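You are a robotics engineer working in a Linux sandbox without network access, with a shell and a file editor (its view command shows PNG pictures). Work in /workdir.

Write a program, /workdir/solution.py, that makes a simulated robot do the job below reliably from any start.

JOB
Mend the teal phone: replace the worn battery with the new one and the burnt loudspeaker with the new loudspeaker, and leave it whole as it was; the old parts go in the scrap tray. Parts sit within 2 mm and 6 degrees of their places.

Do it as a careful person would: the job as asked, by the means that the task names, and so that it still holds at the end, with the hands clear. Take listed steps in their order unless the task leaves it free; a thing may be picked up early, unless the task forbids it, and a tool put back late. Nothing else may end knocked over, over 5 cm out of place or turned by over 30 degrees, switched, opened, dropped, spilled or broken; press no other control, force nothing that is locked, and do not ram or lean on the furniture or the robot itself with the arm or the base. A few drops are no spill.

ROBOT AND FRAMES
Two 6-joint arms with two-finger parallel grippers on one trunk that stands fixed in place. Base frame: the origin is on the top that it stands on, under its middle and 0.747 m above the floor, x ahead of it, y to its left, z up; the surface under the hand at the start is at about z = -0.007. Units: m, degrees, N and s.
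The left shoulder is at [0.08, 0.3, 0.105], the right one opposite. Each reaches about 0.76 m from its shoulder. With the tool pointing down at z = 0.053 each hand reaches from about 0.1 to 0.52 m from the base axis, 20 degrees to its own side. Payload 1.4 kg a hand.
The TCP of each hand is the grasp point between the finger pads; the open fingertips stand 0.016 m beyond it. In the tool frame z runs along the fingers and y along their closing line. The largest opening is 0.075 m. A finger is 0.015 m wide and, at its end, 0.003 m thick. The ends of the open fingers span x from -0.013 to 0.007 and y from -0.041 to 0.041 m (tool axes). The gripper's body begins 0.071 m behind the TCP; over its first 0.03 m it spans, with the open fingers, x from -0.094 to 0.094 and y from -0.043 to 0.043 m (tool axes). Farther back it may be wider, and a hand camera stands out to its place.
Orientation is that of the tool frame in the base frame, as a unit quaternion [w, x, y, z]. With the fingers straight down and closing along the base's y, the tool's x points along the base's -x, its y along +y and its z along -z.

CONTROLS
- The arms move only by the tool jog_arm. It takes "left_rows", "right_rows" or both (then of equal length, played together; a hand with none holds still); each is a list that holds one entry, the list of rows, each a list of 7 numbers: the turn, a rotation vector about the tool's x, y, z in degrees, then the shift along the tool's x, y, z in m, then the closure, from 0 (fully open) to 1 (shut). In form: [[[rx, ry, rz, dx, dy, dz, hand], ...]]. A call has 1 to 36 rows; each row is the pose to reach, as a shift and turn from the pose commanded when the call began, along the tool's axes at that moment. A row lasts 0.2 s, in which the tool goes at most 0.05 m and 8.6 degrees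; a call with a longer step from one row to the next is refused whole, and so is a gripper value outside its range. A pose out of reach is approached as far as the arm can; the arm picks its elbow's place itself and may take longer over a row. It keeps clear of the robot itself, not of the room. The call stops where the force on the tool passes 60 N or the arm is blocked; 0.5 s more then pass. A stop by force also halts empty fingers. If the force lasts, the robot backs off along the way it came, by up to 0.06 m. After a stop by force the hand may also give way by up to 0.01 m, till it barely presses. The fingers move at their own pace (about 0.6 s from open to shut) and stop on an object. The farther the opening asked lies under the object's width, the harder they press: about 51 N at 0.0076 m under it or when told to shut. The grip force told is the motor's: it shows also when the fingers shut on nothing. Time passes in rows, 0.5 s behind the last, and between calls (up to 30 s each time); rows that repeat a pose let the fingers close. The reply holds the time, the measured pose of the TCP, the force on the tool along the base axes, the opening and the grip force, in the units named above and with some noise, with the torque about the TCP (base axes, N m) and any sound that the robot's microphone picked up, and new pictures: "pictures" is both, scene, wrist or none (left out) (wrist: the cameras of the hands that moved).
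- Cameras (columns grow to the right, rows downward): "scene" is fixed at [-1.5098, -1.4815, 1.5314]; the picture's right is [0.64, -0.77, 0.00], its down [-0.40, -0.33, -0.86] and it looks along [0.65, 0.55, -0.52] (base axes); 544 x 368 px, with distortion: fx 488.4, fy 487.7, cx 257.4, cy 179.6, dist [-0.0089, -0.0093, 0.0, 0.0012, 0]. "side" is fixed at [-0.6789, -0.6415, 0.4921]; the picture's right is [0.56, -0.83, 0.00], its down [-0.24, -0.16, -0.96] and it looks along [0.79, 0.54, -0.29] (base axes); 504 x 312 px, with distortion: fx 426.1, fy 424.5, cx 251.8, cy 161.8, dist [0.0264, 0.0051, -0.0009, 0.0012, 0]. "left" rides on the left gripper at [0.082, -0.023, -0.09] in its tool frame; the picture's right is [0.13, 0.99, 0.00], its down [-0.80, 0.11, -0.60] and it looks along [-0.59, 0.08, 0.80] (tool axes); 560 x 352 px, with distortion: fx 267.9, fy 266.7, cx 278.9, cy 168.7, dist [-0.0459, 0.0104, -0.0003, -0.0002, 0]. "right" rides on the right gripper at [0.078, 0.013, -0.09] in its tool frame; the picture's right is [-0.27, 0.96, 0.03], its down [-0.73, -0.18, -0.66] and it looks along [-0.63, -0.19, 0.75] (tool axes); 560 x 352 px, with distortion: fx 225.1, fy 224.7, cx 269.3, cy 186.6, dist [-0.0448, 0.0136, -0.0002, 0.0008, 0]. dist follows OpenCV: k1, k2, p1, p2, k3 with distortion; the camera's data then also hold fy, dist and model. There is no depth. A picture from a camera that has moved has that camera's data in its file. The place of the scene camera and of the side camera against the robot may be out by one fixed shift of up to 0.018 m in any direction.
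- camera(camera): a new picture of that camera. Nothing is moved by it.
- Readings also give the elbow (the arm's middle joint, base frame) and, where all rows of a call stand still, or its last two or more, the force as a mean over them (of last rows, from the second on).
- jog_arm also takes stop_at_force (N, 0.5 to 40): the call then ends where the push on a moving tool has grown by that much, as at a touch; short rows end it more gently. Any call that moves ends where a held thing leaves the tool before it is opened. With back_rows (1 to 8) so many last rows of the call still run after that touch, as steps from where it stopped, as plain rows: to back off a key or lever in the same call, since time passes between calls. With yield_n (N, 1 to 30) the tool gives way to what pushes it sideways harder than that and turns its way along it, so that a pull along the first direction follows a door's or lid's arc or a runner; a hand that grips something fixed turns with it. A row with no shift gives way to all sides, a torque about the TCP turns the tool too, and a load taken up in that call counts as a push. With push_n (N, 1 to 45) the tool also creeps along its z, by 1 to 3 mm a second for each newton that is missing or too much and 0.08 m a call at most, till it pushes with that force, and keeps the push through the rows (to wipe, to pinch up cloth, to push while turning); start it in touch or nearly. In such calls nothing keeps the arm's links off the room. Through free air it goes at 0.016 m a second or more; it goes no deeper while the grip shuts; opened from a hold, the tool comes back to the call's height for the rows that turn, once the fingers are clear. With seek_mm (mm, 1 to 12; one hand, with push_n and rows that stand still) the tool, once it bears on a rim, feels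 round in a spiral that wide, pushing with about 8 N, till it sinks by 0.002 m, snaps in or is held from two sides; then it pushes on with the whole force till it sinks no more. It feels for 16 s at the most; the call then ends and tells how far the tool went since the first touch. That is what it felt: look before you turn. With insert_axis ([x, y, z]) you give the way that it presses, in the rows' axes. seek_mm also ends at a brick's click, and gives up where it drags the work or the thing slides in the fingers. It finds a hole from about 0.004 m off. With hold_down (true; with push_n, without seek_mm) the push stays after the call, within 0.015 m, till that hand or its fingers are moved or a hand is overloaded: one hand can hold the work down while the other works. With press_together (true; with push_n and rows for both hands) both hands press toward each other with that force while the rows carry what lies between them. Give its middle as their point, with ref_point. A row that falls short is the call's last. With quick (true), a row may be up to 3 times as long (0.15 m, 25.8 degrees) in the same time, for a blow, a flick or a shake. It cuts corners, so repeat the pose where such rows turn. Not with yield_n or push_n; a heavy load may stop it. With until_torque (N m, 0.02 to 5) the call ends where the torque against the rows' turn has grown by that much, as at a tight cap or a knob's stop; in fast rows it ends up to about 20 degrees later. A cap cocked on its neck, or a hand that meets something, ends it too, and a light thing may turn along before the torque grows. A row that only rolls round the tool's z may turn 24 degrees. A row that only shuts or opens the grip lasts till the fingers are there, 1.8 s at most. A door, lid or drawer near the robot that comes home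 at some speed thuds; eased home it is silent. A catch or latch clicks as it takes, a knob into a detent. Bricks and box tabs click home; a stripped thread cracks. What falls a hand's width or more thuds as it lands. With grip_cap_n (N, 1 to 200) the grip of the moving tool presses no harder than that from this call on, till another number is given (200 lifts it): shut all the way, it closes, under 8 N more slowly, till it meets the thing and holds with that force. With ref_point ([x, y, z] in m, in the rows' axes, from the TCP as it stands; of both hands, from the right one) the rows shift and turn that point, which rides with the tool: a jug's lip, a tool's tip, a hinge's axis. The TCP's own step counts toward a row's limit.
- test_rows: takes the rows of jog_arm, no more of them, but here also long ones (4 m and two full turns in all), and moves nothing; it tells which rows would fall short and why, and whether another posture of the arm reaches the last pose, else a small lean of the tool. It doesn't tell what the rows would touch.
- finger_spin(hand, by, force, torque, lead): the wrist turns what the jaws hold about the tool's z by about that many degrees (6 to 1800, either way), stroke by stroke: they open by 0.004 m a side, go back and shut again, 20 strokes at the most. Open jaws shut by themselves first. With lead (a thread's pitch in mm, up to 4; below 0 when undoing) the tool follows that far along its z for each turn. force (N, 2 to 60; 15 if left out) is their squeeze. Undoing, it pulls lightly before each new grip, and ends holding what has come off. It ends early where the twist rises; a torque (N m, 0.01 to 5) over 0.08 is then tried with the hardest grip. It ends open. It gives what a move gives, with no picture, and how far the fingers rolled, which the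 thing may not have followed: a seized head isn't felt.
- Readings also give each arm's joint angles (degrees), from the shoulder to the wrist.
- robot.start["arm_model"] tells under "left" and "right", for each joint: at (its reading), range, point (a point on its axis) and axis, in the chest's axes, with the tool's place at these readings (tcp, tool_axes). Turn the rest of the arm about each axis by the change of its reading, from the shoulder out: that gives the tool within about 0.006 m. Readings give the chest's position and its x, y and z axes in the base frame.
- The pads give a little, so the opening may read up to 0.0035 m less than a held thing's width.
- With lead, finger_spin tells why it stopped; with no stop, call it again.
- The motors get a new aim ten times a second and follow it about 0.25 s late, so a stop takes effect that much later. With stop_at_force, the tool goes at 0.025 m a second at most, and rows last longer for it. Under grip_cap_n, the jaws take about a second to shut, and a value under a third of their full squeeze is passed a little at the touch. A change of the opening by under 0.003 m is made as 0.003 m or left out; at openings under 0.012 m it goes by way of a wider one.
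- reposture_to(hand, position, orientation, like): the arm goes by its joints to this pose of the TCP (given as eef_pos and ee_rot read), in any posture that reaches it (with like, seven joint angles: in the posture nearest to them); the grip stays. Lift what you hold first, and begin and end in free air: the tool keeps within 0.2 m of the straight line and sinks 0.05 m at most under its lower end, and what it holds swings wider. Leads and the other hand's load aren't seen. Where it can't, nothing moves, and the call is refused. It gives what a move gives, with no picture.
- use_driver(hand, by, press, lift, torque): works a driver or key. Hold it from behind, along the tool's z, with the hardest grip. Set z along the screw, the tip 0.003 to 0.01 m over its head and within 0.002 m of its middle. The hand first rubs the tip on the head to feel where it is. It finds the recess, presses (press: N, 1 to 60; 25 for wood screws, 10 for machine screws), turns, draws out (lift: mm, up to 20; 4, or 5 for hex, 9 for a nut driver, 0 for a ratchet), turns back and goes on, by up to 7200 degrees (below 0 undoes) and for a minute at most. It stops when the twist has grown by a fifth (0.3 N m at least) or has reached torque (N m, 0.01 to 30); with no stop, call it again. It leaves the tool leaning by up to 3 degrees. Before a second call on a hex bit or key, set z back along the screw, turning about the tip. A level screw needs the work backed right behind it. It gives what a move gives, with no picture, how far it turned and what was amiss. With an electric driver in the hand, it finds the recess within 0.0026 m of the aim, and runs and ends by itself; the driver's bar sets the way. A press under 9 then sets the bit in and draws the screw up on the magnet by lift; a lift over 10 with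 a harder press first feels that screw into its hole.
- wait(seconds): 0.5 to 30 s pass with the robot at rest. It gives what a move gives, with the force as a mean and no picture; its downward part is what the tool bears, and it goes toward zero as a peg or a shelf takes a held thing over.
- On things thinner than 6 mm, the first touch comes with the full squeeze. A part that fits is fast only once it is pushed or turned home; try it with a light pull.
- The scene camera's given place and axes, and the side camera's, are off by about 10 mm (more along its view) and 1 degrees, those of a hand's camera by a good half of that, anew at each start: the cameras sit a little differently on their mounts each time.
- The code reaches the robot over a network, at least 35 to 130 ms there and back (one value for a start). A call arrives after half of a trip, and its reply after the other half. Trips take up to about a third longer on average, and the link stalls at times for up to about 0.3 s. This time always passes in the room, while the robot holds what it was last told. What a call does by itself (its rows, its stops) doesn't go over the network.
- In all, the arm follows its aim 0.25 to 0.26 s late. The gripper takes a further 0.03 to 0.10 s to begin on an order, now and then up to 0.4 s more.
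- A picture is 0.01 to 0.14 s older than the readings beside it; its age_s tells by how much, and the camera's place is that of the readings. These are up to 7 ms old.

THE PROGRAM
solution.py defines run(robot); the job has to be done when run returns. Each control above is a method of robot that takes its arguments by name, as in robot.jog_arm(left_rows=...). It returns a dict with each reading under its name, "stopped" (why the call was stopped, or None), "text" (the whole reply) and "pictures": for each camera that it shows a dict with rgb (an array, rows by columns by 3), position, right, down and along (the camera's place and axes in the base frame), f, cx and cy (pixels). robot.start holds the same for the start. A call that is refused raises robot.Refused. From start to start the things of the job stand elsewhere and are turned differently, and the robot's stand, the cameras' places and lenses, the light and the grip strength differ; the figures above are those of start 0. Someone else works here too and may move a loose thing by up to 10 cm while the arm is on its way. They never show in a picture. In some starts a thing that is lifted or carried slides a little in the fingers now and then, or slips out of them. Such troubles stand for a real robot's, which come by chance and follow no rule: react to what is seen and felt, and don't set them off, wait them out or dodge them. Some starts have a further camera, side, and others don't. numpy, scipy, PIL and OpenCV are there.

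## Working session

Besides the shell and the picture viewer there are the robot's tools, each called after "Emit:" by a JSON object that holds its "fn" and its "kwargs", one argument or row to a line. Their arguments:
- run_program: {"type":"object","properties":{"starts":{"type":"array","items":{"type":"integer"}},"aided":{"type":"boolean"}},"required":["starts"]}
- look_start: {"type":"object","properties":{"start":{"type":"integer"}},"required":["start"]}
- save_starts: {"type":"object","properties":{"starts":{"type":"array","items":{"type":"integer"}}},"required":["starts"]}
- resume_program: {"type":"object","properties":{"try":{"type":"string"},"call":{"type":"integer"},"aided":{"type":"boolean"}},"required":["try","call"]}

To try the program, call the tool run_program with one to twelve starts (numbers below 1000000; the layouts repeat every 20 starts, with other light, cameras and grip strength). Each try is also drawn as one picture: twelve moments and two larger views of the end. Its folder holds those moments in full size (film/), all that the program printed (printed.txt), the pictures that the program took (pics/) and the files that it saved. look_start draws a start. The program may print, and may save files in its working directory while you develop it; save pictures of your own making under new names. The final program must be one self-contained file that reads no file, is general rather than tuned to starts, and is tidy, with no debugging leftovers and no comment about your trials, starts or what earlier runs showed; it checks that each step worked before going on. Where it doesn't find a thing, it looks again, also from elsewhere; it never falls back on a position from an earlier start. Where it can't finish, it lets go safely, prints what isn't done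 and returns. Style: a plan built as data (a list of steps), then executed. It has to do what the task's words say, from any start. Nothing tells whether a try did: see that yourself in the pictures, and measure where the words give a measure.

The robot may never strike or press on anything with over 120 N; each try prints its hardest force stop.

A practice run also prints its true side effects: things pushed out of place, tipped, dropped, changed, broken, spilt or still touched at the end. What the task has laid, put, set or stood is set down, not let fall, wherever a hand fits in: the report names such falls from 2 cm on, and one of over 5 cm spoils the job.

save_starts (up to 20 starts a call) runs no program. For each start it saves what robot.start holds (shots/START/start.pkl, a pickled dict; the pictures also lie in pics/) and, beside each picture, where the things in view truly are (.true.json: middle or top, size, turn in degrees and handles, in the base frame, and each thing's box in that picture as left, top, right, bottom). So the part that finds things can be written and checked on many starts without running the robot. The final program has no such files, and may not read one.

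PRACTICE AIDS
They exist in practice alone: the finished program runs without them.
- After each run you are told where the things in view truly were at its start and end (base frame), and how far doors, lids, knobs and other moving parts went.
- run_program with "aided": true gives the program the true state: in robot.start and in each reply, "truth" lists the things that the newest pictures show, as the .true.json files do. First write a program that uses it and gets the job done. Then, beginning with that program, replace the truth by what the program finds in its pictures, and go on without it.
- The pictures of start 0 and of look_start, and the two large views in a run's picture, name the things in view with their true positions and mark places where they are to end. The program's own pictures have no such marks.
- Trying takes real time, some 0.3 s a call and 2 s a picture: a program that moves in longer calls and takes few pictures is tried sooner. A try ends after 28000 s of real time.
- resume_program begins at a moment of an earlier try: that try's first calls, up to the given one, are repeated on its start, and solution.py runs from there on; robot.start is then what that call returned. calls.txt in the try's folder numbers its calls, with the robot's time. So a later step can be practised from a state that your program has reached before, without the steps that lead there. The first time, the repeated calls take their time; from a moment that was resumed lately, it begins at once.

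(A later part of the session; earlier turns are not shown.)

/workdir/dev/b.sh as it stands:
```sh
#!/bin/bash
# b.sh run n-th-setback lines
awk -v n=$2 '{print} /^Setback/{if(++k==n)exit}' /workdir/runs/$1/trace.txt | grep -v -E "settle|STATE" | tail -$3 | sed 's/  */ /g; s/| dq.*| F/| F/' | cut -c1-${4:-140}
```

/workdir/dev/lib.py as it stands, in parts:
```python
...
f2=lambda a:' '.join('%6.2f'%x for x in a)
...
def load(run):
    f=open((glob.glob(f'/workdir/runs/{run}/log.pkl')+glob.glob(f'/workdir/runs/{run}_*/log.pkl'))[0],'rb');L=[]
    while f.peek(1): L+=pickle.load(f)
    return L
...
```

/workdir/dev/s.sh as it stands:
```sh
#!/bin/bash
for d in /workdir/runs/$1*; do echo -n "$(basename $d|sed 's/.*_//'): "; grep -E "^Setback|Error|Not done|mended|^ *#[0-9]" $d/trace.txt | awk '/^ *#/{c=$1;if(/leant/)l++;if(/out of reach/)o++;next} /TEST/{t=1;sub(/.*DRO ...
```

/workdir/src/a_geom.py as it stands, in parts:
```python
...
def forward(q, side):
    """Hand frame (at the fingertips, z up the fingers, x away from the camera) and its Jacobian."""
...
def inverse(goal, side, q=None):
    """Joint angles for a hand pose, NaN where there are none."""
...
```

```bash
cd /workdir/src; cat i_skills.py j_plan.py
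```

```text
# ---------------------------------------------------------------------------------------- handling

# The hand's turn against the part, the width between the fingers, how deep they go, the room beside each of them,
# and how high over its seat the part comes to rest before it is pressed home.
Grip = namedtuple("Grip", "yaw width depth room proud")
GRIPS = {"shell": Grip(0, 61.65, 5, 6, 1.6),
         "upper cover": Grip(0, 56, 3.2, 5, 1.5), "lower cover": Grip(0, 56, 3.2, 5, 1.5),
         "worn battery": Grip(0, 49.65, 2.4, 3.5, 1.3), "new battery": Grip(0, 49.65, 2.4, 5, 1.3),
         "burnt speaker": Grip(90, 13.3, 2.3, 2.2, 1.2), "new speaker": Grip(90, 13.3, 2, 2.2, 1.2)}
PAD_GIVE = 0.85
GRIPPER_CORE = [(17, 20, 45), (17, -20, 45), (-50, 0, 120)]
GRIPPER_FRONT = [(94, y, 87) for y in (-45, 45)]
Route = namedtuple("Route", "arm hold goal")


def holds(part):
    """Poses of a hand on a part, in the part's axes; a leaning hand reaches farther out or nearer in."""
    grip = GRIPS[part]
    for pitch, yaw in product(sorted(range(-30, 31, 6), key=abs), (grip.yaw, grip.yaw + 180)):
        corner = 7 * abs(np.sin(np.radians(pitch)))
        yield flat(0, 0, corner - grip.depth, yaw) @ shift(1 + pitch / 9) @ turn("y", -pitch)


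def elbow_room(arm, pose):
    """Roughly how far a hand at a pose keeps off its shoulder and the trunk."""
    core = apply(pose, GRIPPER_CORE)
    return min(np.hypot(norm(core[:, :2] - xy, axis=1), np.maximum(core[:, 2] - top, 0)).min() - width
               for xy, top, width in ((arm.shoulder, 78, 118), ((0, 0), 60, 100)))


def is_clear(world, arm, pose):
    """Where a pose is near the robot's body, asks the robot whether the arm gets there and up from there."""
    return all(elbow_room(arm, T) > 40 or arm.clears_robot(angles_for(world, arm, T)) for T in (pose, raised(world, pose)))


def strain(world, arm, pose):
    """How awkward a hand pose is; infinite where the arm can't get to it from above."""
    room = elbow_room(arm, pose)
    if room < -25 or reach(arm, pose[:, 3]) > 580:
        return np.inf
    angles = [angles_for(world, arm, T) for T in (pose, raised(world, pose))]
    if not all(map(within_limits, angles)):
        return np.inf
    front, (_, _, elbow, wrist, _, roll) = apply(pose, GRIPPER_FRONT), angles[1]
    jut = max(world.bench.at(world.past_edge, front) - 0.4 * (front[:, 2] - world.table)) + 8
    posture = ((elbow - 100) / 50) ** 2 + (wrist / 84) ** 12 + (roll / 95) ** 4
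    return posture + 3 * np.exp(-room / 16) + np.clip(jut / 6, 0, 12)


def best_route(world, part, start, goals):
    """The easiest way to take a part from start to one of the goals (pose and cost) in one hold, or None."""
    options = [(arm, hold) for arm in world.arms for hold in holds(part)]
    if start is None:
        options = [(arm, inv(world.belief.values[part])) for arm in world.arms if world.held.get(arm.name) == part]
    best, least = None, np.inf
    for arm, hold in options:
        doubt = sum(0.5 + np.allclose(hold, route.hold) for route in world.failed_routes if route.arm is arm)
        taking = 0 if start is None else strain(world, arm, start @ hold) + lean(hold) / 8 + doubt
        for goal, cost in goals:
            if taking + cost < least and (cost := cost + taking + strain(world, arm, goal @ hold)) < least:
                if start is not None and not (best and best.hold is hold or is_clear(world, arm, start @ hold)):
                    break
                best, least = Route(arm, hold, goal), cost
    return best


def clearance(world, part):
    """For each cell of the map, how far it is from anything but bare mat and the part."""
    room = depth_in(cv2.medianBlur(np.uint8(world.bench.share(MAT) > 0.5), 5))
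    for other in (world.loose - {part}) | {"phone"}:
        x, y = abs(apply(inv(world.pose(other)), world.bench.points)[..., :2].T)
        length, width = SLABS["holder"][0][2:4] if other == "phone" else SLABS[other][MAIN[other]][2:4]
        room = np.minimum(room, np.hypot(np.maximum(x - length / 2, 0), np.maximum(y - width / 2, 0)).T)
    return room


def free_places(world, part):
    """Poses on bare mat for a part, each with a cost, the best first."""
    points, room = world.bench.points[::6, ::6], clearance(world, part)[::6, ::6]
    spare, places = room - max(radius(part), 38), []
    for (x, y, _), left in zip(points[spare > 5], spare[spare > 5]):
        if x > 160 and is_open(world, (x + 50, y)):
            cramped = max(0, 40 - left) / 12 + max(0, 190 - reach(nearer_arm(world, (x, y)), (x, y))) / 20
            cost = cramped + norm((x, y) - world.pose("phone")[:2, 3]) / 400 + max(0, 1 - abs(y) / 150)
            places += [(flat(x, y, world.table + HEIGHT[part], yaw), cost) for yaw in range(0, 360, 45)]
    return sorted(places, key=lambda place: place[1])


def tray_places(world, part):
    """Poses in the scrap tray, at the end that has the more room."""
    def room(xyz):
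        return min([norm(world.pose(other)[:3, 3] - xyz) for other in world.loose - {part}] + [60])

    ends = apply(world.tray, [(way * (45 - radius(part) / 2), 0, HEIGHT[part]) for way in (1, -1)])
    return [(flat(*xyz, yaw), (60 - room(xyz)) / 5) for xyz in ends for yaw in range(0, 360, 30)]


def seat_places(world, part):
    return [(world.seat(part), 0)]


def take(world, part, route):
    """Grips a part, pulls it out of the phone if it sits there, and lifts it."""
    def over(height):
        return lambda values=None: shift(z=height) @ world.pose(part, values) @ route.hold

    arm, grip, seated = route.arm, GRIPS[part], part in world.seated
    guide, small = ["phone" if seated else part], grip.width < 30
    arm.opening = min(grip.width * world.size + 2 * grip.room + 10, FULL_OPENING)
    world.failed_routes.append(route)
    bring_over(world, arm, over(0)())
    require(world.look(arm, *guide), f"the {guide[0]} isn't where it was")
    if not (seated if small else arm.has_touched):
        arm.opening = max(grip.width - 25, 3)
        move(world, arm, over(grip.depth + 10)(), pace=12)
        world.look(arm, *guide)
        feel(world, arm, over(grip.depth), guide)
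        if not small:
            world.belief.loosen(arm.name + " mount", [0.1, 0.3, 1, 0, 0, 0])
            arm.has_touched = True
        note_contact(world, arm, over(grip.depth), 0.1)
        move(world, arm, over(grip.depth + 6)(), pace=6)
    arm.opening = min(grip.width * world.size + 2 * grip.room, FULL_OPENING)
    move(world, arm, over(grip.depth + 9)(), pace=12)
    require(world.look(arm, *guide), f"the {guide[0]} isn't where it was")
    align(world, arm, over(grip.depth + 2.5), guide, ROUGH)
    align(world, arm, over(0), guide, ROUGH * [1, 1, 0.3, 1, 1, 1])
    arm.sounds = ""
    arm.open(0)
    expected = grip.width * world.size - PAD_GIVE
    print("      GAP", part, arm.gap, expected, world.size)  # DEV
    require(abs(arm.gap - expected) < 1.5 + 0.03 * expected, f"the fingers missed the {part}")
    if not small:
        world.belief.update(lambda values: grip.width * (1 + values["scale"] / 100) - PAD_GIVE, [0.25], arm.gap)
    world.look(arm, *guide)
    too_deep = pose_error(over(0)(), world.hand(arm))[2]
    print("      GRIPPED", f2(pose_error(over(0)(), world.hand(arm))), world.size)  # DEV
    require(abs(too_deep) < 0.4 + 0.25 * grip.depth, f"the fingers sit badly on the {part}")
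    world.attach(arm, part)
    if seated:
        free = any(rise > 7 or "pop" in arm.sounds for rise in push(world, arm, 1, range(1, 23, 2)))
        if not free or arm.gap < expected - 4 and "pop" not in arm.sounds:
            world.fasten(part)
            raise Setback(f"the {part} didn't come off")
    world.failed_routes.clear()
    move(world, arm, shift(z=3) @ raised(world, world.hand(arm)), pace=12)
    world.look(arm, part)


def let_go(world, arm):
    """Opens the fingers a little and lifts the hand clear."""
    part = world.held.get(arm.name)
    arm.relax()
    if part:
        world.detach(part)
    if arm.opening == 0:
        arm.open(arm.gap + 2 * (GRIPS[part].room if part else 2.5))
    move(world, arm, raised(world, world.hand(arm)), pace=8)


def fetch(world, part, places):
    """Takes a part in a hold that reaches one of its places; where none does, it changes hold on the bench."""
    for _ in range(5):
        start = None if part in world.held.values() else world.pose(part)
        goals = places(world, part)
        route = best_route(world, part, start, goals)
        if route and start is None:
            return route
        if route:
            take(world, part, route)
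            continue
        route = stopover(world, part, start, goals)
        if start is not None:
            take(world, part, route)
        lay_on_bench(world, part, route)
    raise Setback(f"no hold takes the {part} to its place")


def stopover(world, part, start, goals):
    """A route to a free place from which a part can go on to its goals, or else to the place nearest to them."""
    def onward(pose):
        return min([strain(world, arm, pose @ hold) + cost for arm, hold, cost in last_holds] + [np.inf])

    last_holds = [(arm, hold, lean(hold) / 8 + min(strain(world, arm, goal @ hold) for goal, _ in goals[:24]))
                  for arm in world.arms for hold in holds(part)]
    last_holds = sorted(last_holds, key=lambda option: option[2])[:2]
    places = [(pose, cost + min(onward(pose), 20 + abs(pose_error(goals[0][0], pose)).sum() / 30))
              for pose, cost in free_places(world, part)[:900]]
    route = best_route(world, part, start, sorted(places, key=lambda place: place[1]))
    require(route, f"the {part} is out of reach")
    return route


def set_down(world, part, route):
    arm = route.arm
    resting = route.goal @ inv(world.belief.values[part])
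    move(world, arm, shift(z=9) @ resting, pace=12)
    move(world, arm, shift(z=-6) @ resting, pace=3)
    print("      LAID", f2(pose_error(route.goal, world.pose(part))))  # DEV
    let_go(world, arm)
    return world.look(arm, part)


def lay_on_bench(world, part, route):
    arm = route.arm
    bring_over(world, arm, route.goal @ inv(world.belief.values[part]))
    kinds = world.bench.kinds(view := world.picture(arm), world.camera(arm), world.in_hand(arm))
    below = kinds[norm(world.bench.points[..., :2] - route.goal[:2, 3], axis=2) < max(radius(part), 38)].sum(0)
    print("      BELOW", below)  # DEV
    if below[MAT] + 2 < 0.96 * below.sum():
        world.bench.add(view, world.camera(arm), world.in_hand(arm))
        raise Setback(f"something lies where the {part} was to go")
    world.see(arm, view, part)
    require(set_down(world, part, route), f"the {part} doesn't lie where it was set down")


def put_down(world, part):
    """Frees the hand of a part, whether it can be seen or not."""
    route = best_route(world, part, None, free_places(world, part))
    require(route, f"there is no room for the {part}")
    bring_over(world, route.arm, route.goal @ route.hold)
    set_down(world, part, route)


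def set_aside(world, part):
    if part not in world.loose or world.bench.at(clearance(world, part), world.pose(part)[:3, 3]) < radius(part):
        lay_on_bench(world, part, fetch(world, part, free_places))


def in_tray(world, part):
    return part in world.loose and all(abs(apply(inv(world.tray), world.pose(part)[:3, 3])) < (72, 52, 20))


def scrap(world, part):
    if not in_tray(world, part):
        route = fetch(world, part, tray_places)
        bring_over(world, route.arm, shift(z=70) @ route.goal @ route.hold)
        if not tray_is_there(world, route.arm):
            find_tray(world)
            route = fetch(world, part, tray_places)
            bring_over(world, route.arm, route.goal @ route.hold)
        set_down(world, part, route)
    require(in_tray(world, part), f"the {part} isn't in the scrap tray")


def misfit(world, part):
    """How far the ends of a part are from where they belong, seen from above."""
    x, y, _, _, _, yaw = untwist(inv(world.seat(part)) @ world.pose(part))
    return np.hypot(x, y) + abs(np.radians(yaw)) * radius(part)


def set_in(world, part):
    """Sets a part on its seat, presses it with the fingers still on it and lets go; tells whether it snapped in."""
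    def over(height):
        return lambda values=None: shift(z=height) @ world.seat(part, values) @ inv((values or world.belief.values)[part])

    arm, proud, things = fetch(world, part, seat_places).arm, GRIPS[part].proud, ["phone", part]
    beside = [over(0)() @ shift(y=side * GRIPS[part].width / 2) for side in (1, -1)]
    bring_over(world, arm, min(beside, key=lambda pose: strain(world, arm, pose)))
    require(world.look(arm, *things), f"lost sight of the phone or the {part}")
    move(world, arm, over(proud + 10)(), pace=12)
    world.look(arm, *things)
    arm.sounds = ""
    for allowance in (0.9, 1.1, 1.3, 1.5, np.inf):
        align(world, arm, over(proud + 5), things, ROUGH)
        align(world, arm, over(proud + 1.5), things, EXACT)
        print("      BEFORE", f2(untwist(inv(world.seat(part)) @ world.pose(part))))  # DEV
        list(push(world, arm, -1, (1, 4)))
        if arm.heard_snap:
            break
        require(world.look(arm, *things), f"lost sight of the phone or the {part}")
        print("      TOUCH", f2(untwist(inv(world.seat(part)) @ world.pose(part))))  # DEV
        note_contact(world, arm, over(proud), 0.3)
        print("      RESTS", f2(untwist(inv(world.seat(part)) @ world.pose(part))), misfit(world, part))  # DEV
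        if misfit(world, part) < allowance:
            any(arm.heard_snap for _ in push(world, arm, -1, range(8, 49, 4)))
            break
    let_go(world, arm)
    world.look(arm, *things)
    print("      LEFT", part, arm.sounds, f2(untwist(inv(world.seat(part)) @ world.pose(part))))  # DEV
    return arm.heard_snap


def press_home(world, part):
    """Presses with the fingertips on a part that lies on its seat; tells whether it snapped in."""
    def over(height):
        return lambda: shift(z=height + grip.depth) @ world.pose(part) @ hold

    route = best_route(world, part, world.seat(part), seat_places(world, part))
    require(route, "the phone is out of reach")
    arm, hold, grip = route.arm, route.hold, GRIPS[part]
    arm.opening, arm.sounds = max(grip.width - 25, 3), ""
    bring_over(world, arm, over(0)())
    align(world, arm, over(4), ["phone"], ROUGH)
    any(arm.heard_snap for _ in push(world, arm, -1, range(4, 53, 4)))
    let_go(world, arm)
    world.look(arm, "phone", part)
    print("      PRESSED", part, arm.sounds, f2(untwist(inv(world.seat(part)) @ world.pose(part))))  # DEV
    return arm.heard_snap


def install(world, part):
    snapped = set_in(world, part) or any(misfit(world, part) < 2 and press_home(world, part) for _ in range(2))
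    require(snapped, f"the {part} doesn't snap in")
    world.fasten(part)


# -------------------------------------------------------------------------------------------- plan

PLAN = [
    (survey,),
    (find_phone,),
    (mark_open_ground,),
    (calibrate,),
    (mark_far_edge,),
    (find_tray,),
    (find, "new battery"),
    (find, "new speaker"),
    (set_aside, "shell"),
    (set_aside, "upper cover"),
    (set_aside, "lower cover"),
    (scrap, "worn battery"),
    (scrap, "burnt speaker"),
    (install, "new battery"),
    (install, "new speaker"),
    (install, "upper cover"),
    (install, "lower cover"),
    (install, "shell"),
    (check_phone,),
]
ATTEMPTS = 7


def recover(world, part=None):
    """After a setback: lifts the hands and finds out where the phone and the step's part are."""
    for arm in world.arms:
        held, arm.aim_is_sure = world.held.get(arm.name), False
        if not held:
            let_go(world, arm)
            continue
        arm.relax()
        move(world, arm, raised(world, world.hand(arm)), pace=8)
        if not world.look(arm, held):
            put_down(world, held)
    if part:
        if part in world.seated and any("pop" in arm.sounds for arm in world.arms):
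            world.detach(part)
        if part in world.loose:
            find(world, part)
        with suppress(Setback):
            check_phone(world)


def carry_out(world, step, *arguments):
    for arm in world.arms:
        arm.sounds = ""
    for attempt in range(ATTEMPTS):
        try:
            mark(world, step, arguments)  # DEV
            if attempt:
                recover(world, *arguments)
            step(world, *arguments)
            state(world)  # DEV
            return True
        except (Setback, world.robot.Refused, np.linalg.LinAlgError, cv2.error) as trouble:
            print("Setback:", trouble)
    return False


def withdraw(world):
    """Lays down what is still held and takes the hands clear."""
    for part in list(world.held.values()):
        put_down(world, part)
    for arm in world.arms:
        let_go(world, arm)
        park(world, arm)


def run(robot):
    world, to_do = World(robot), list(PLAN)
    world, to_do = resumed(world, to_do)  # DEV
    while to_do and carry_out(world, *to_do[0]):
        to_do.pop(0)
    carry_out(world, withdraw)
    for step, *arguments in to_do:
        print("Not done:", step.__name__.replace("_", " "), *arguments)
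    if not to_do:
        print("The phone is mended.")
```

```bash
cd /workdir/dev; ./b.sh 042_start154 1 24 200
```

```text
 fit new battery 0.05 0.23 0.08 0.07 0.07 0.02 0.12 score 0.80 share 1.00
 ALIGN -0.43 0.27 -0.17 -0.04 0.40 0.09
 #227 play l n3 t368 p 302.8 269.4 5.9 | F -0.9 0.1 0.0 | gap 47.5 
 GAP new battery 47.5 47.33851952370802 0.9705643408601817
 #228 picture left
 fit new battery 0.28 0.13 0.05 -0.03 -0.06 -0.08 0.16 score 0.80 share 0.83
 GRIPPED -0.18 0.02 -0.25 -0.02 0.33 0.01 0.9707928099682656
 #229 play l n9 t371 p 303.5 268.8 55.3 | F 1.0 0.9 -0.3 | gap 47.5 
 #230 picture left
 fit new battery 0.23 -0.07 0.27 -0.26 -0.33 0.02 0.28 score 0.65 share 0.83
 #231 play l n14 t374 p 160.1 449.2 52.3 | F 0.1 1.4 -0.3 | gap 47.5 
 #232 picture left
 BELOW [127. 0. 0. 0.]
 fit new battery 0.10 -0.03 -0.06 0.16 -0.11 -0.03 -0.08 score 0.75 share 0.83
 #233 play l n9 t377 p 160.3 445.9 2.8 | F -0.7 -0.6 0.1 | gap 47.5 
 #234 play l n9 t379 p 159.7 445.6 -6.6 | F -1.7 -0.5 8.0 | gap 47.5 
 LAID 2.29 3.85 1.24 0.62 -0.52 -0.18
 #235 play l n3 t380 p 159.4 445.3 -6.4 | F 0.4 2.0 3.1 | gap 47.5 
 #236 play l n3 t382 p 159.4 445.3 -6.4 | F 0.4 0.2 -1.0 | gap 57.8 
 #237 play l n12 t385 p 160.1 444.6 52.8 | F 0.6 -0.1 0.1 | gap 57.8 
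 #238 picture left
 fit new battery -0.30 -0.47 0.85 -0.03 0.70 -0.04 0.38 score 0.63 share 1.00
 #239 play l n24 t388 p 131.8 416.4 55.4 | F 1.0 2.0 1.8 | gap 67.6 {'left hand out of reach, approached as far as the arm can': "row 11 (row 11: the arm would meet the robot's body; short by 0.002 m 
Setback: the left arm was stopped on its way
```

```bash
cd /workdir/runs/042_start154; grep -n "#239" trace.txt | cut -c1-900; awk '/#239/{p=1} p{print} /#272/{exit}' trace.txt | grep -v settle | sed 's/  */ /g; s/| dq.*| F/| F/' | cut -c1-150; grep -v -E "^ " printed.txt | tail; ls; ls pics | head -3
```

```text
502:   #239 play l n24 t388 p 131.8 416.4 55.4 | dq -14.7 1.0 -1.3 -0.2 -0.0 83.4 | F 1.0 2.0 1.8 | gap 67.6 {'left hand out of reach, approached as far as the arm can': "row 11 (row 11: the arm would meet the robot's body; short by 0.002 m and 8.0 degrees)"}
 #239 play l n24 t388 p 131.8 416.4 55.4 | F 1.0 2.0 1.8 | gap 67.6 {'left hand out of reach, approached as far as the arm can': "row 11 (row 11: the 
Setback: the left arm was stopped on its way
STEP install ['new battery'] call 239 cpu 38
 #240 play l n3 t389 p 131.0 416.1 55.6 | F 0.6 1.5 -0.6 | gap 67.6 
 #241 play l n5 t390 p 130.5 416.3 55.9 | F 0.9 1.7 0.1 | gap 67.6 
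 #242 play r n3 t391 p 200.9 -379.7 135.7 | F 0.2 0.0 1.2 | gap 16.0 
 #243 play r n5 t393 p 200.8 -379.9 135.7 | F 0.8 -0.4 0.6 | gap 16.0 
 #244 play l n6 t395 p 148.9 427.6 92.2 | F 0.3 0.8 0.1 | gap 74.5 
 #245 reset l n0 t0 p 148.7 427.8 92.2 | F 1.1 0.5 -0.1 | gap 74.5 {'sure': True}
 #246 picture left
 fit new battery 1.82 3.51 -7.34 0.05 0.74 -4.94 -0.18 score 0.65 share 1.00
 fit new battery -1.21 -3.18 -6.74 0.13 -0.18 -5.32 -0.17 score 0.42 share 1.00
 fit new battery 5.85 2.82 5.57 -0.57 -0.57 1.52 0.05 score 0.14 share 1.00
 fit new battery 5.53 -2.69 -9.92 -0.10 -0.67 -5.15 -0.06 score 0.04 share 1.00
 fit new battery 7.48 -2.80 3.65 1.70 -0.26 2.40 0.26 score 0.23 share 0.89
 fit new battery 8.34 5.16 4.69 -0.15 0.17 4.58 -0.07 score 0.29 share 0.60
 #247 play l n5 t399 p 149.2 433.9 95.0 | F -0.6 -0.1 0.0 | gap 74.5 
 #248 picture left
 fit new battery 1.95 3.71 -6.22 0.34 0.94 -4.99 -0.17 score 0.64 share 1.00
 fit new battery -1.41 -3.60 -6.16 -0.13 0.18 -5.52 -0.16 score 0.40 share 1.00
 fit new battery -5.55 2.85 -2.66 0.37 -0.06 -4.68 0.07 score 0.13 share 1.00
 fit new battery 6.92 0.30 -9.57 -0.43 -0.75 -4.52 -0.09 score 0.06 share 1.00
 fit new battery 0.20 -2.85 -8.10 0.43 -1.43 -4.65 -0.18 score 0.33 share 1.00
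 fit new battery 1.38 4.75 -14.38 -0.75 1.07 -6.39 -0.34 score 0.15 share 1.00
 #249 play l n18 t404 p 282.5 55.3 95.4 | F -1.4 0.9 -0.3 | gap 74.5 
 #250 picture left
 fit phone 0.66 1.03 0.19 0.25 0.09 0.06 0.08 score 0.72 share 1.00
 #251 play l n18 t409 p 156.4 445.2 51.1 | F -0.6 0.1 0.3 | gap 67.6 
 #252 picture left
 fit new battery -0.35 1.94 -1.30 -0.10 0.91 0.21 -0.25 score 0.70 share 1.00
 #253 play l n8 t411 p 157.4 444.9 4.5 | F 0.6 0.6 -0.3 | gap 57.8 
 #254 picture left
 fit new battery -0.60 0.64 -0.66 -0.21 -0.08 0.18 -0.10 score 0.68 share 1.00
 #255 play l n6 t413 p 157.3 445.2 -1.9 | F 0.0 0.6 0.8 | gap 57.8 
 #256 play l n6 t415 p 160.3 448.5 1.3 | F -1.2 -1.5 0.2 | gap 57.8 
 #257 play l n6 t416 p 157.7 446.4 -2.4 | F 0.3 0.5 -1.3 | gap 57.8 
 #258 play l n6 t418 p 159.9 448.1 0.8 | F 1.1 0.8 1.2 | gap 57.8 
 #259 play l n6 t420 p 158.3 446.8 -2.0 | F -0.2 2.1 -0.3 | gap 57.8 
 #260 picture left
 fit new battery 0.34 0.12 -0.11 -0.21 -0.11 -0.11 -0.18 score 0.66 share 1.00
 ALIGN 0.77 0.31 1.00 -0.03 -0.46 -0.23
 #261 play l n6 t422 p 158.9 447.2 -5.5 | F 0.8 0.7 0.1 | gap 57.8 
 #262 play l n6 t424 p 158.7 446.9 -6.6 | F 0.9 -0.2 -0.1 | gap 57.8 
 #263 play l n6 t425 p 160.0 447.9 -4.5 | F 0.3 -0.1 -0.3 | gap 57.8 
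 #264 play l n6 t427 p 159.4 447.3 -5.8 | F 1.2 0.4 0.3 | gap 57.8 
 #265 picture left
 fit new battery 0.05 0.10 -0.15 -0.18 -0.17 0.04 -0.16 score 0.69 share 1.00
 ALIGN -0.32 -0.30 -0.38 -0.29 -0.14 -0.10
 #266 play l n3 t429 p 159.0 447.7 -5.7 | F -0.8 1.3 2.7 | gap 47.5 
 GAP new battery 47.5 47.359223763051524 0.9709813446737467
 #267 picture left
 fit new battery -0.05 0.41 -0.01 -0.03 -0.01 0.11 -0.14 score 0.73 share 0.82
 GRIPPED 0.40 -0.45 -0.50 -0.43 -0.36 0.02 0.9711734704370893
 #268 play l n9 t430 p 160.5 450.9 17.3 | F -1.1 0.5 -2.0 | gap 0.0 {'stopped': 'stopped in row 3 (left hand): the held thing left the tool; the comma
Setback: the new battery slipped out of the fingers
STEP install ['new battery'] call 268 cpu 41
 #269 play l n3 t431 p 160.7 450.9 17.1 | F 0.6 0.5 -0.6 | gap 0.0 
 #270 play l n3 t433 p 160.7 450.9 17.1 | F 0.3 0.3 0.1 | gap 4.2 
 #271 play l n8 t435 p 162.4 451.8 50.4 | F -0.1 -0.7 0.8 | gap 4.2 
 #272 play r n3 t436 p 200.8 -379.8 135.7 | F 0.5 0.1 -0.2 | gap 16.0 
calls.txt
film
film.png
log.pkl
pics
printed.txt
solution.py
trace.txt
000_left.json
000_left.png
000_right.json
```

```bash
cd /workdir/dev; for r in 025 026 027 028 029 030 031 032 033 034 037 038 039 040 041 042; do ./s.sh $r 2>/dev/null | grep -E "slipped" | sed "s/^/$r /" | cut -c1-220; done; ls /workdir/runs | grep -E "start(14|34|54|114|134|154|16|36|116|136|156)$"
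```

```text
029 start6: #229 new battery slipped out of the fingers; #403 new speaker isn't where it was; #661 The phone is mended.; 
032 start30: #86 shell slipped out of the fingers; #429 The phone is mended.; 
033 start100: #210 DROP burnt speaker; #306 new battery slipped out of the fingers; #384 DROP new speaker; #556 The phone is mended.; 
040 start134: #246 new battery slipped out of the fingers; #546 The phone is mended.; 
042 start154: #239 left arm was stopped on its way; #268 new battery slipped out of the fingers; #556 The phone is mended.;  REACH 1
042 start156: #266 new speaker slipped out of the fingers; #411 right hand doesn't settle at its place; #517 The phone is mended.; 
031_start14
031_start16
040_start134
040_start136
042_start154
042_start156
```

```bash
cd /workdir/runs/042_start156; awk '/#255 /{p=1} p{print} /#275/{exit}' trace.txt | grep -v settle | sed 's/  */ /g; s/| dq.*| F/| F/' | cut -c1-150; echo ...; awk '/#352 /{p=1} p{print} /#378/{exit}' trace.txt | sed 's/  */ /g' | cut -c1-150
```

```text
 #255 play l n5 t413 p 242.5 226.1 15.3 | F 0.9 0.4 -0.2 | gap 16.7 
 #256 picture left
 fit new speaker -0.19 -0.25 0.06 -3.69 0.25 -0.42 3.43 score 0.58 share 0.93
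 fit new speaker -0.17 -0.95 0.12 0.71 -0.24 -0.56 0.13 score 0.66 share 0.92
 #257 play l n6 t416 p 244.1 224.0 10.2 | F -0.7 -0.9 -0.5 | gap 16.7 
 #258 picture left
 fit new speaker 0.05 1.28 0.85 -3.23 0.21 -0.04 3.64 score 0.48 share 0.89
 fit new speaker -0.08 1.88 1.57 -3.70 0.43 -0.49 2.63 score 0.48 share 0.91
 ALIGN 0.38 0.86 0.82 -1.58 0.53 -0.13
 #259 play l n6 t418 p 246.4 224.9 9.4 | F 0.2 -0.6 0.4 | gap 16.7 
 #260 play l n6 t419 p 244.1 225.9 5.8 | F 1.3 -0.6 -1.9 | gap 16.7 
 #261 play l n6 t421 p 245.7 224.3 8.4 | F 1.0 0.0 0.4 | gap 16.7 
 #262 play l n6 t423 p 244.3 226.0 6.3 | F -0.6 -0.7 -1.5 | gap 16.7 
 #263 picture left
 fit new speaker -0.10 0.73 0.29 -3.07 0.27 0.34 2.54 score 0.45 share 0.86
 fit new speaker -0.12 1.16 0.85 -3.59 -0.03 1.44 1.76 score 0.46 share 0.87
 ALIGN 0.40 -0.02 0.44 -1.72 0.28 0.21
 #264 play l n3 t425 p 244.3 225.8 6.3 | F 0.4 0.1 1.3 | gap 11.7 
 GAP new speaker 11.700000000000001 11.879089535611511 0.9570744011737977
 #265 picture left
 fit new speaker -0.36 0.29 0.36 -1.52 -0.48 -0.04 2.51 score 0.49 share 0.55
 fit new speaker -0.53 0.74 0.99 -1.78 -0.56 -0.77 1.92 score 0.50 share 0.55
 GRIPPED 0.01 0.42 0.78 -2.29 0.25 0.16 0.9570820189142181
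 #266 play l n8 t426 p 245.4 225.7 29.5 | F -0.4 0.6 -1.8 | gap 0.0 {'stopped': 'stopped in row 3 (left hand): the held thing left the tool; the comma
Setback: the new speaker slipped out of the fingers
STEP install ['new speaker'] call 266 cpu 33
 #267 play l n3 t428 p 245.2 225.6 29.3 | F 1.0 -0.1 -0.5 | gap 0.0 
 #268 play l n3 t429 p 245.2 225.6 29.4 | F 0.8 0.1 0.0 | gap 4.1 
 #269 play l n7 t431 p 244.7 226.3 52.0 | F -0.3 0.7 -0.6 | gap 4.1 
 #270 play r n3 t432 p 193.7 -418.9 136.3 | F 0.5 0.2 0.2 | gap 15.6 
 #271 play r n5 t434 p 193.3 -419.2 136.3 | F -0.4 -0.1 -0.3 | gap 15.6 
 #272 play l n14 t437 p 231.2 237.0 89.9 | F -0.4 -0.1 -0.6 | gap 75.0 
 #273 reset l n0 t0 p 231.2 237.1 89.9 | F 0.2 -0.3 -0.2 | gap 75.0 {'sure': True}
 #274 picture left
 fit new speaker -0.12 0.11 -1.06 -0.16 0.12 4.59 -0.14 score 0.79 share 1.00
 fit new speaker 0.86 -3.29 -0.04 0.11 -0.57 3.80 0.00 score 0.63 share 1.00
 fit new speaker -11.33 -3.90 4.01 -0.15 -0.94 -5.38 -1.10 score 0.62 share 1.00
 fit new speaker 11.82 0.67 2.43 -0.02 0.34 -5.30 -1.38 score 0.78 share 1.00
 fit new speaker 11.23 -3.06 1.82 -1.01 0.21 23.68 -0.91 score 0.79 share 1.00
 fit new speaker -9.52 0.32 2.71 1.00 -0.67 22.72 -0.74 score 0.62 share 1.00
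 #275 play l n5 t442 p 234.1 234.1 90.7 | F -0.1 0.2 -0.2 | gap 75.0 
...
 #352 picture left
 fit phone 0.09 0.24 -0.15 -0.02 -0.16 0.02 -0.11 score 0.79 share 0.19
 fit upper cover -0.03 -0.02 0.24 0.52 0.37 0.26 0.14 score 0.78 share 1.00
 LEFT upper cover snap 0.21 -0.02 -0.13 0.50 0.12 0.27
STATE {'phone': '301.8 63.7 32.9 -0.0 0.1 12.2', 'worn battery': '392.9 -235.4 -4.3 -0.6 -0.3 -1.1', 'lower cover': '232.4 -213.0 -5.9 -0.1 2.8 -0.7',
STEP install ['lower cover'] call 352 cpu 46
 #353 play l n19 t560 p 182.3 426.2 134.2 | dq 0.1 -0.3 0.0 0.1 0.5 0.2 | F 0.4 -0.4 0.4 | gap 63.1 
 #354 play r n13 t563 p 240.2 -216.5 50.6 | dq -0.9 1.0 0.2 -0.5 0.2 -0.7 | F 0.1 0.5 -0.3 | gap 73.8 
 #355 picture right
 fit lower cover 0.44 -1.71 -0.42 -0.37 1.21 -0.09 -0.51 score 0.65 share 1.00
 #356 play r n8 t566 p 241.4 -217.8 1.4 | dq -0.9 0.9 0.1 -0.6 0.3 -0.3 | F 0.4 1.0 -0.1 | gap 63.8 
 #357 picture right
 fit lower cover -0.33 0.91 -0.16 -0.14 -0.77 0.31 0.11 score 0.59 share 1.00
 settle -3.89 4.48 -3.76 0.24 -0.49 0.85 | 1.43 -0.53 1.39 -1.41 -0.07 0.57
 #358 play r n6 t568 p 242.9 -216.2 -2.3 | dq -1.2 0.4 -0.2 -0.4 0.2 -0.5 | F -0.1 -0.7 -0.2 | gap 63.8 
 settle -5.58 3.26 -0.30 -0.12 0.64 0.69 | 1.22 -0.12 0.36 0.39 -0.14 0.52
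 #359 play r n6 t569 p 242.9 -216.7 -2.3 | dq -1.3 0.3 -0.2 -0.5 0.2 -0.6 | F -0.1 -0.5 0.5 | gap 63.8 
 settle -5.48 3.32 -0.26 -0.11 0.61 0.68 | 1.22 -0.13 0.35 0.37 -0.14 0.53
 #360 play r n6 t571 p 239.4 -217.0 -6.4 | dq -1.2 1.4 0.0 -0.6 0.2 -0.6 | F 0.4 0.3 -0.8 | gap 63.8 
 settle -2.07 4.10 4.06 0.43 -0.91 0.57 | 1.12 -1.58 0.36 0.21 -0.10 0.54
 #361 play r n6 t573 p 240.7 -215.8 -2.5 | dq -1.0 0.4 0.0 -0.5 0.2 -0.6 | F -0.1 -0.8 1.1 | gap 63.8 
 settle -3.33 2.94 -0.07 0.07 0.12 0.48 | 0.93 -0.31 0.37 0.02 -0.13 0.45
 #362 play r n6 t575 p 238.5 -216.5 -5.0 | dq -1.0 1.1 0.1 -0.4 0.3 -0.5 | F -0.8 0.4 0.0 | gap 63.8 
 settle -0.99 3.74 2.56 0.44 -0.85 0.58 | 0.93 -1.17 0.33 -0.12 -0.13 0.34
 #363 play r n6 t577 p 239.8 -216.3 -2.4 | dq -1.1 0.5 0.0 -0.3 0.3 -0.6 | F -1.3 0.5 -0.1 | gap 63.8 
 settle -2.24 3.21 -0.20 0.16 -0.13 0.60 | 0.93 -0.33 0.36 -0.22 -0.12 0.32
 #364 play r n6 t578 p 238.2 -216.8 -4.4 | dq -1.1 1.1 0.0 -0.3 0.3 -0.6 | F 0.6 0.6 0.0 | gap 63.8 
 settle -0.64 4.05 1.98 0.54 -0.87 0.67 | 0.93 -1.06 0.36 -0.31 -0.21 0.24
 #365 play r n6 t580 p 239.4 -216.5 -2.2 | dq -1.1 0.5 0.0 -0.2 0.4 -0.5 | F -0.8 0.8 -0.2 | gap 63.8 
 #366 picture right
 fit lower cover 0.09 -0.23 0.06 -0.04 -0.62 0.07 0.16 score 0.57 share 1.00
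 fit lower cover -0.08 -0.25 0.19 0.12 -1.05 0.46 0.10 score 0.57 share 1.00
 ALIGN -1.52 3.25 -0.30 0.27 -0.68 0.75
 settle -1.55 3.32 -0.25 0.27 -0.68 0.75 | 0.99 -0.75 0.67 -0.65 -0.02 0.24
 #367 play r n6 t582 p 240.4 -216.2 -2.5 | dq -1.1 0.6 -0.0 -0.4 0.3 -0.5 | F 0.6 1.2 -0.4 | gap 63.8 
 settle -2.82 3.05 0.04 -0.02 0.25 0.74 | 0.99 -0.04 0.09 0.18 -0.08 0.25
 #368 play r n6 t584 p 238.8 -216.7 -3.2 | dq -1.1 0.7 0.0 -0.3 0.3 -0.5 | F -0.4 0.0 0.4 | gap 63.8 
 settle -1.14 3.74 0.78 0.20 -0.27 0.74 | 0.99 -0.32 0.06 -0.07 -0.10 0.24
 #369 play r n6 t586 p 239.8 -216.4 -2.1 | dq -1.2 0.5 -0.0 -0.3 0.2 -0.6 | F -0.7 0.0 -0.2 | gap 63.8 
 settle -2.15 3.24 -0.37 0.00 0.14 0.73 | 0.99 0.04 0.09 -0.01 -0.06 0.26
 #370 play r n6 t588 p 238.7 -216.9 -3.2 | dq -1.1 0.8 0.0 -0.3 0.3 -0.5 | F -1.6 -0.1 -0.4 | gap 63.8 
 settle -1.00 3.96 0.82 0.27 -0.34 0.74 | 0.99 -0.37 0.09 -0.13 -0.15 0.25
 #371 play r n6 t590 p 239.1 -216.6 -2.4 | dq -1.1 0.7 0.0 -0.3 0.4 -0.5 | F -1.0 0.4 -1.2 | gap 63.8 
 settle -1.49 3.68 0.01 0.16 -0.07 0.74 | 0.98 -0.09 0.08 -0.11 -0.13 0.24
 #372 play r n6 t591 p 239.2 -216.5 -2.6 | dq -1.1 0.6 0.0 -0.3 0.4 -0.5 | F 0.4 -0.2 -0.3 | gap 63.8 
 settle -1.59 3.50 0.16 0.10 -0.05 0.73 | 0.98 -0.10 0.05 -0.03 -0.09 0.25
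 #373 play r n6 t593 p 239.2 -216.5 -2.6 | dq -1.1 0.6 0.0 -0.3 0.4 -0.5 | F -1.0 0.6 0.5 | gap 63.8 
 settle -1.56 3.54 0.14 0.11 -0.05 0.73 | 0.98 -0.10 0.05 -0.05 -0.10 0.25
 #374 play r n6 t595 p 239.0 -216.4 -2.4 | dq -1.1 0.6 0.0 -0.2 0.4 -0.5 | F -0.6 -0.1 0.4 | gap 63.8 
 #375 picture right
 fit lower cover -0.06 0.06 -0.05 -0.06 -0.41 0.09 0.04 score 0.57 share 1.00
 fit lower cover -0.11 0.06 -0.03 -0.05 -0.69 0.25 0.01 score 0.57 share 1.00
 ALIGN -1.36 3.54 -0.06 0.11 -0.36 0.82
 settle -1.41 3.61 -0.04 0.11 -0.36 0.82 | 1.08 -0.34 0.27 -0.31 0.01 0.26
 #376 play r n6 t597 p 240.8 -215.7 -2.0 | dq -1.1 0.5 -0.0 -0.5 0.5 -0.5 | F -0.5 0.0 0.1 | gap 63.8 
 settle -3.46 2.79 -0.46 -0.11 0.53 0.78 | 0.99 0.19 0.05 0.29 -0.09 0.20
 #377 play r n6 t599 p 239.0 -216.3 -3.0 | dq -1.1 0.8 0.0 -0.4 0.4 -0.4 | F -0.3 0.1 0.2 | gap 63.8 
 settle -1.41 3.32 0.64 0.08 -0.16 0.81 | 0.99 -0.24 0.04 0.01 -0.02 0.17
 #378 play r n6 t601 p 239.0 -216.2 -3.0 | dq -1.0 0.8 -0.0 -0.3 0.4 -0.4 | F -0.5 1.4 -0.1 | gap 63.8 
```

```bash
cd /workdir/runs/042_start156; grep -E "#[0-9]+ (play|reset) r|reset|stopped|Setback" trace.txt | sed 's/  */ /g' | awk '{n=substr($1,2)+0} n>215&&n<357 || n>408&&n<426 || /Setback/' | cut -c1-330; cat ../../dev/q3.py; sed -n '265,275p' calls.txt | cut -c1-200
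```

```text
 #266 play l n8 t426 p 245.4 225.7 29.5 | dq 0.0 1.5 5.0 -6.5 0.2 -0.1 | F -0.4 0.6 -1.8 | gap 0.0 {'stopped': 'stopped in row 3 (left hand): the held thing left the tool; the commanded pose is now the measured one', 'stopped in row 3 (left hand)': 'the held thing left the tool; the commanded pose is now the measured one'}
Setback: the new speaker slipped out of the fingers
 #270 play r n3 t432 p 193.7 -418.9 136.3 | dq -0.0 0.3 0.1 -0.1 0.2 0.0 | F 0.5 0.2 0.2 | gap 15.6 
 #271 play r n5 t434 p 193.3 -419.2 136.3 | dq -0.1 0.3 0.1 0.1 0.1 0.0 | F -0.4 -0.1 -0.3 | gap 15.6 
 #273 reset l n0 t0 p 231.2 237.1 89.9 | dq 0.1 0.3 0.1 -0.0 0.1 0.0 | F 0.2 -0.3 -0.2 | gap 75.0 {'sure': True}
 #354 play r n13 t563 p 240.2 -216.5 50.6 | dq -0.9 1.0 0.2 -0.5 0.2 -0.7 | F 0.1 0.5 -0.3 | gap 73.8 
 #356 play r n8 t566 p 241.4 -217.8 1.4 | dq -0.9 0.9 0.1 -0.6 0.3 -0.3 | F 0.4 1.0 -0.1 | gap 63.8 
 #409 play r n6 t652 p 239.1 -216.2 -2.6 | dq -1.1 0.8 0.0 -0.4 0.6 -0.4 | F -0.6 0.0 -0.9 | gap 63.8 
 #410 play r n6 t654 p 239.2 -216.2 -2.6 | dq -1.1 0.7 0.0 -0.4 0.6 -0.4 | F -0.3 -0.2 -0.5 | gap 63.8 
Setback: the right hand doesn't settle at its place
 #414 play r n3 t658 p 240.9 -219.8 -2.7 | dq -1.0 0.3 0.1 -0.1 0.1 -0.3 | F -0.9 0.7 0.0 | gap 63.8 
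 #415 play r n12 t661 p 245.7 -221.2 52.8 | dq -0.6 0.7 -0.2 -0.6 0.3 -0.1 | F 0.7 -0.7 0.5 | gap 63.8 
 #416 play r n7 t663 p 228.7 -223.0 97.1 | dq -0.7 -0.2 0.0 -0.6 0.9 0.1 | F -0.2 -0.5 0.5 | gap 74.8 
 #417 reset r n0 t0 p 228.6 -222.7 97.1 | dq 0.0 0.3 0.1 -0.0 -0.0 -0.0 | F 0.5 0.2 0.1 | gap 74.8 {'sure': True}
 #419 play r n5 t668 p 224.9 -222.3 94.4 | dq 0.1 0.6 0.1 -0.0 0.5 0.2 | F 0.2 0.9 0.2 | gap 74.8 
 #421 play r n15 t675 p 193.5 -414.3 134.6 | dq 0.0 0.7 0.1 -0.6 0.3 0.5 | F 1.0 0.0 -0.1 | gap 74.8 
from lib import *
L=load(sys.argv[1]);side=sys.argv[2];s=1 if side=='left' else -1
for e in L:
    if e['kind']=='step': print(e['call'],e['step'])
    if e['kind'] in('play','reset') and 'used' not in e and e['arm']==side and e['call']<int(sys.argv[3]):
        T=forward(e['q'],s)[0];print('  ',e['call'],e['kind'][0],f1(T[:3,3]),'|',f1(pose_error(T,forward(e['aim']+SAG,s)[0])),'|',f1(e['q']-e['aim']-SAG))
265 424.9 s camera
266 426.4 s jog_arm
267 427.7 s jog_arm
268 429.1 s jog_arm
269 431.1 s jog_arm
270 432.3 s jog_arm
271 433.9 s jog_arm
272 437.3 s jog_arm
273 438.1 s reposture_to
274 438.2 s camera
275 442.3 s jog_arm
```

```bash
cd /workdir/dev; cat v.py; cat lib.py | head -120
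```

```text
# v.py cols scale run:call,call,... [crop=x0,y0,x1,y1]
from lib import *
cols,sc=int(sys.argv[1]),float(sys.argv[2]);ims=[];crop=None
for a in sys.argv[3:]:
    if a.startswith('crop='): crop=list(map(int,a[5:].split(',')));continue
    run,cs=a.split(':');P=[e for e in load(run) if e['kind']=='picture']
    for c in map(int,cs.split(',')):
        e=min(P,key=lambda e:abs(e['call']-c));im=e['o']['pictures'][e['arm']]['rgb'][::-1,::-1,::-1]
        if crop: im=im[crop[1]:crop[3],crop[0]:crop[2]]
        im=cv2.resize((255*(im/255.)**.75).astype(np.uint8),None,fx=sc,fy=sc,interpolation=cv2.INTER_CUBIC if sc>=1 else cv2.INTER_AREA)
        cv2.putText(im,f"{run} #{e['call']} {e['arm'][0]}",(3,14),0,0.45,(0,255,255),1);ims.append(im)
tile(ims,cols)
import glob,pickle,sys,time,copy,os
for f in sorted(glob.glob('/workdir/src/[a-z]_*.py')): exec(compile(open(f).read(),f,'exec'))
np.set_printoptions(suppress=True,linewidth=200,precision=2)
f2=lambda a:' '.join('%6.2f'%x for x in a)
f1=lambda a:' '.join('%.1f'%x for x in a)
LOG=[];CALLS=[0];QUIET=[False];WORLD=[None]
def snapshot(w):
    d={k:v for k,v in w.__dict__.items() if k not in('robot','arms','failed_routes')}
    return pickle.dumps((d,[{k:v for k,v in a.__dict__.items() if k!='robot'} for a in w.arms]))
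def restore(s,robot=None):
    d,arms=pickle.loads(s);w=World.__new__(World);w.__dict__.update(d);w.robot=robot;w.arms=[];w.failed_routes=[]
    for a in arms: x=Arm.__new__(Arm);x.__dict__.update(a);x.robot=robot;w.arms.append(x)
    return w
def trace(kind,arm,reply,**k):
    if kind=='fit':
        r=k['fit']
        if not QUIET[0]: print('      fit %-13s'%k['thing'],f2(r.change),'score %.2f share %.2f'%(r.score,r.share))
        return
    CALLS[0]+=1;e=dict(kind=kind,call=CALLS[0],arm=arm.name,q=arm.angles.copy(),aim=arm.aim.copy(),gap=float(arm.gap),o=reply)
    if kind=='picture':
        WORLD[0]=k['world'];e['world']=snapshot(k['world']);print('   #%d picture %s'%(CALLS[0],arm.name))
    else:
        extra={k:v for k,v in reply.items() if not k.startswith(('left_','right_','chest','time','text','truth','pict')) and 'allow' not in k and v is not None}
        print('   #%d %s %s n%d t%.0f'%(CALLS[0],kind,arm.name[0],k.get('rows',0),reply.get('time_s',0)),'p',f1(forward(arm.angles,arm.side)[0][:3,3]),'| dq',f1(arm.angles-arm.aim),'| F',f1(arm.force),'| gap %.1f'%arm.gap,extra or '')
    flush();LOG.append(e)
def flush():
    with open('log.pkl','ab') as f:
        while LOG: pickle.dump([LOG.pop(0)],f)
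def dump():
    if WORLD[0]: LOG.append(dict(kind='end',call=CALLS[0],world=snapshot(WORLD[0])))
    flush()
def load(run):
    f=open((glob.glob(f'/workdir/runs/{run}/log.pkl')+glob.glob(f'/workdir/runs/{run}_*/log.pkl'))[0],'rb');L=[]
    while f.peek(1): L+=pickle.load(f)
    return L
def shots(run):
    for e in load(run):
        if e['kind']=='picture':
            w=restore(e['world']);yield e,w,[a for a in w.arms if a.name==e['arm']][0],View(e['o']['pictures'][e['arm']])
def overlay(view,sc=3,both=True):
    sk,off,sure,res=view.last;(x,y),(h,w)=sk.corner,sk.image.shape[:2]
    up=lambda im:cv2.resize((255*(np.clip(im[...,::-1],0,255)/255.)**.65).astype(np.uint8),None,fx=sc,fy=sc,interpolation=cv2.INTER_CUBIC)
    im=up(view.image[y:y+h,x:x+w])
    for p,s,r in zip(sk.uv-sk.corner,sure/sk.weights,res):
        cv2.circle(im,tuple(np.round(((p+.5)*sc-.5)*16).astype(int)),18,(0,255,0) if s>.2 and abs(r)<.4 else (0,0,255) if s>.2 else (255,0,255),-1,cv2.LINE_AA,4)
    return np.hstack([im[::-1,::-1],up(sk.recoloured())[::-1,::-1]]) if both else im[::-1,::-1]
def tile(ims,cols,out='/workdir/pics/m.png'):
    rows=[]
    for i in range(0,len(ims),cols):
        r=ims[i:i+cols];H=max(a.shape[0] for a in r);rows.append(np.hstack([np.pad(a,((0,H-a.shape[0]),(0,2),(0,0))) for a in r]))
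    W=max(a.shape[1] for a in rows);cv2.imwrite(out,np.vstack([np.pad(a,((0,2),(0,W-a.shape[1]),(0,0))) for a in rows]))
def logged(main):
    def run(robot):
        import contextlib,traceback
        with open('trace.txt','w') as f, contextlib.redirect_stdout(f):
            try: main(robot)
            except BaseException: traceback.print_exc(file=f)
            finally: dump()
    return run
def orthoimg(v,A,s,hx,hy,k,z=0,before=[]):
    X,Y=np.meshgrid(np.arange(hx,-hx,-1/k),np.arange(hy,-hy,-1/k),indexing='ij')
    return v.colours_at(apply(A,np.stack([X,Y,0*X+z],-1)*s),before)
def gridded(im,hx,hy,k,step=5,gam=.75):
    im=np.ascontiguousarray(np.uint8(255*(np.clip(im[...,::-1],0,255)/255)**gam))
    for x in range(-int(hx//step)*step,int(hx)+1,step): r=int((hx-x)*k);cv2.line(im,(0,r),(8,r),(0,255,255));cv2.putText(im,str(x),(9,r+4),0,.35,(0,255,255))
    for y in range(-int(hy//step)*step,int(hy)+1,step): c=int((hy-y)*k);cv2.line(im,(c,0),(c,8),(0,255,255));cv2.putText(im,str(y),(c-8,19),0,.35,(0,255,255))
    return im
def resume(run,call,robot):
    e=[e for e in load(run) if e['call']==call and 'world' in e][-1];CALLS[0]=call;WORLD[0]=restore(e['world'],robot);return WORLD[0]
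def state(w): print('STATE',{k:f1(untwist(w.pose(k))) for k in w.loose|({'phone'}&set(w.belief.values))},'scale %.3f table %.1f'%(w.size,w.table),[f1(w.belief.values[n+' offset']) for n in('left','right')])
def steps(w,S):
    WORLD[0]=w
    for f,*a in S:
        print('STEP',f.__name__,a,'call',CALLS[0],'cpu %.0f'%time.process_time());LOG.append(dict(kind='step',call=CALLS[0],world=snapshot(w)))
        f(w,*a);state(w)
def tracked(run):
    import re
    T={};c=None
    for l in open(f'/workdir/runs/{run}/trace.txt'):
        if m:=re.match(r' *#(\d+) picture',l): c=int(m[1]);T[c]=[]
        if m:=re.match(r' *fit ([a-z ]+?) +-?\d',l): T[c].append(m[1])
    for e,w,a,v in shots(run):
        t=T.get(e['call'],[])
        if t and len(t)<6 and 'fingers' not in t and all(x in w.belief.values for x in t): yield e,w,a,v,list(dict.fromkeys(t))
RESUME=[None]
def mark(w,f,a):
    WORLD[0]=w;print('STEP',f.__name__,list(a),'call',CALLS[0],'cpu %.0f'%time.process_time());LOG.append(dict(kind='step',call=CALLS[0],world=snapshot(w),step=(f.__name__,*a)))
def resumed(w,todo):
    if not RESUME[0]: return w,todo
    run,call=RESUME[0];e=[e for e in load(run) if e['call']<=call and e['kind']=='step'][-1];w=resume(run,call,w.robot)
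    return w,todo[[(f.__name__,*a) for f,*a in todo].index(e['step']):]
```

```bash
cd /workdir/dev; cat > q12.py <<'E'
from lib import *
L=load('042_start156')
R=[e for e in L if e['kind']=='play' and e['arm']=='right']
T=lambda q:forward(q,-1)[0]
e0=[e for e in R if e['call']<266][-1];e2=[e for e in R if e['call']==271][0];e3=[e for e in R if e['call']==410][0]
print(e0['call'],f2(e0['q']-e0['aim']))
real=T(e0['q'])@inv(T(e0['aim']))@T(e2['aim']);tr=T(e2['q'])
print('H1',f2(inverse(real@inv(tr)@T(e3['aim']),-1,e3['aim'])-e3['aim']))
print('obs',f2(e3['q']-e3['aim']-SAG))
for c in (265,266,269,271,272,273,275,353):
    o=[e for e in L if e['call']==c and 'o' in e][0]['o']
    print(c,o.get('right_joint angles'),o.get('right_eef_pos'))
E
python3 q12.py; cd ../runs; for d in 03[3-9]* 04*; do n=$(grep -c "reset" $d/trace.txt 2>/dev/null); [ "$n" -gt 0 ] 2>/dev/null && echo -n "$d:$n "; done
```

```text
209  -0.12   0.44  -0.35  -0.73   0.49   0.35
H1  -1.27   0.71  -0.21  -0.65   1.19  -0.88
obs  -1.13   0.43  -0.11  -0.42   0.52  -0.45
265 None None
266 [-40.9, -12.0, 0.0, 108.7, 81.8, 90.0, -2.2] [0.1932, -0.4176, 0.1527]
269 [-40.9, -11.9, 0.0, 108.7, 81.7, 90.1, -2.2] [0.1933, -0.4181, 0.1526]
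271 [-41.0, -11.9, 0.0, 108.7, 81.7, 90.2, -2.2] [0.1931, -0.4189, 0.1527]
272 [-41.0, -11.9, 0.0, 108.7, 81.7, 90.2, -2.2] [0.1931, -0.4189, 0.1527]
273 None None
275 [-41.0, -11.9, 0.0, 108.7, 81.7, 90.2, -2.2] [0.1931, -0.4189, 0.1527]
353 [-41.0, -11.9, 0.0, 108.7, 81.7, 90.2, -2.2] [0.1931, -0.4189, 0.1527]
033_start100:3 033_start101:2 033_start102:1 033_start103:2 033_start104:1 033_start105:2 033_start108:9 033_start19:1 033_start7:1 035_start103:3 035_start104:3 035_start108:3 035_start111:3 035_start112:4 035_start113:2 035_start117:3 035_start118:4 037_start129:9 040_start129:1 040_start134:1 041_start152:1 041_start157:1 041_start161:1 042_start154:2 042_start156:2 
```

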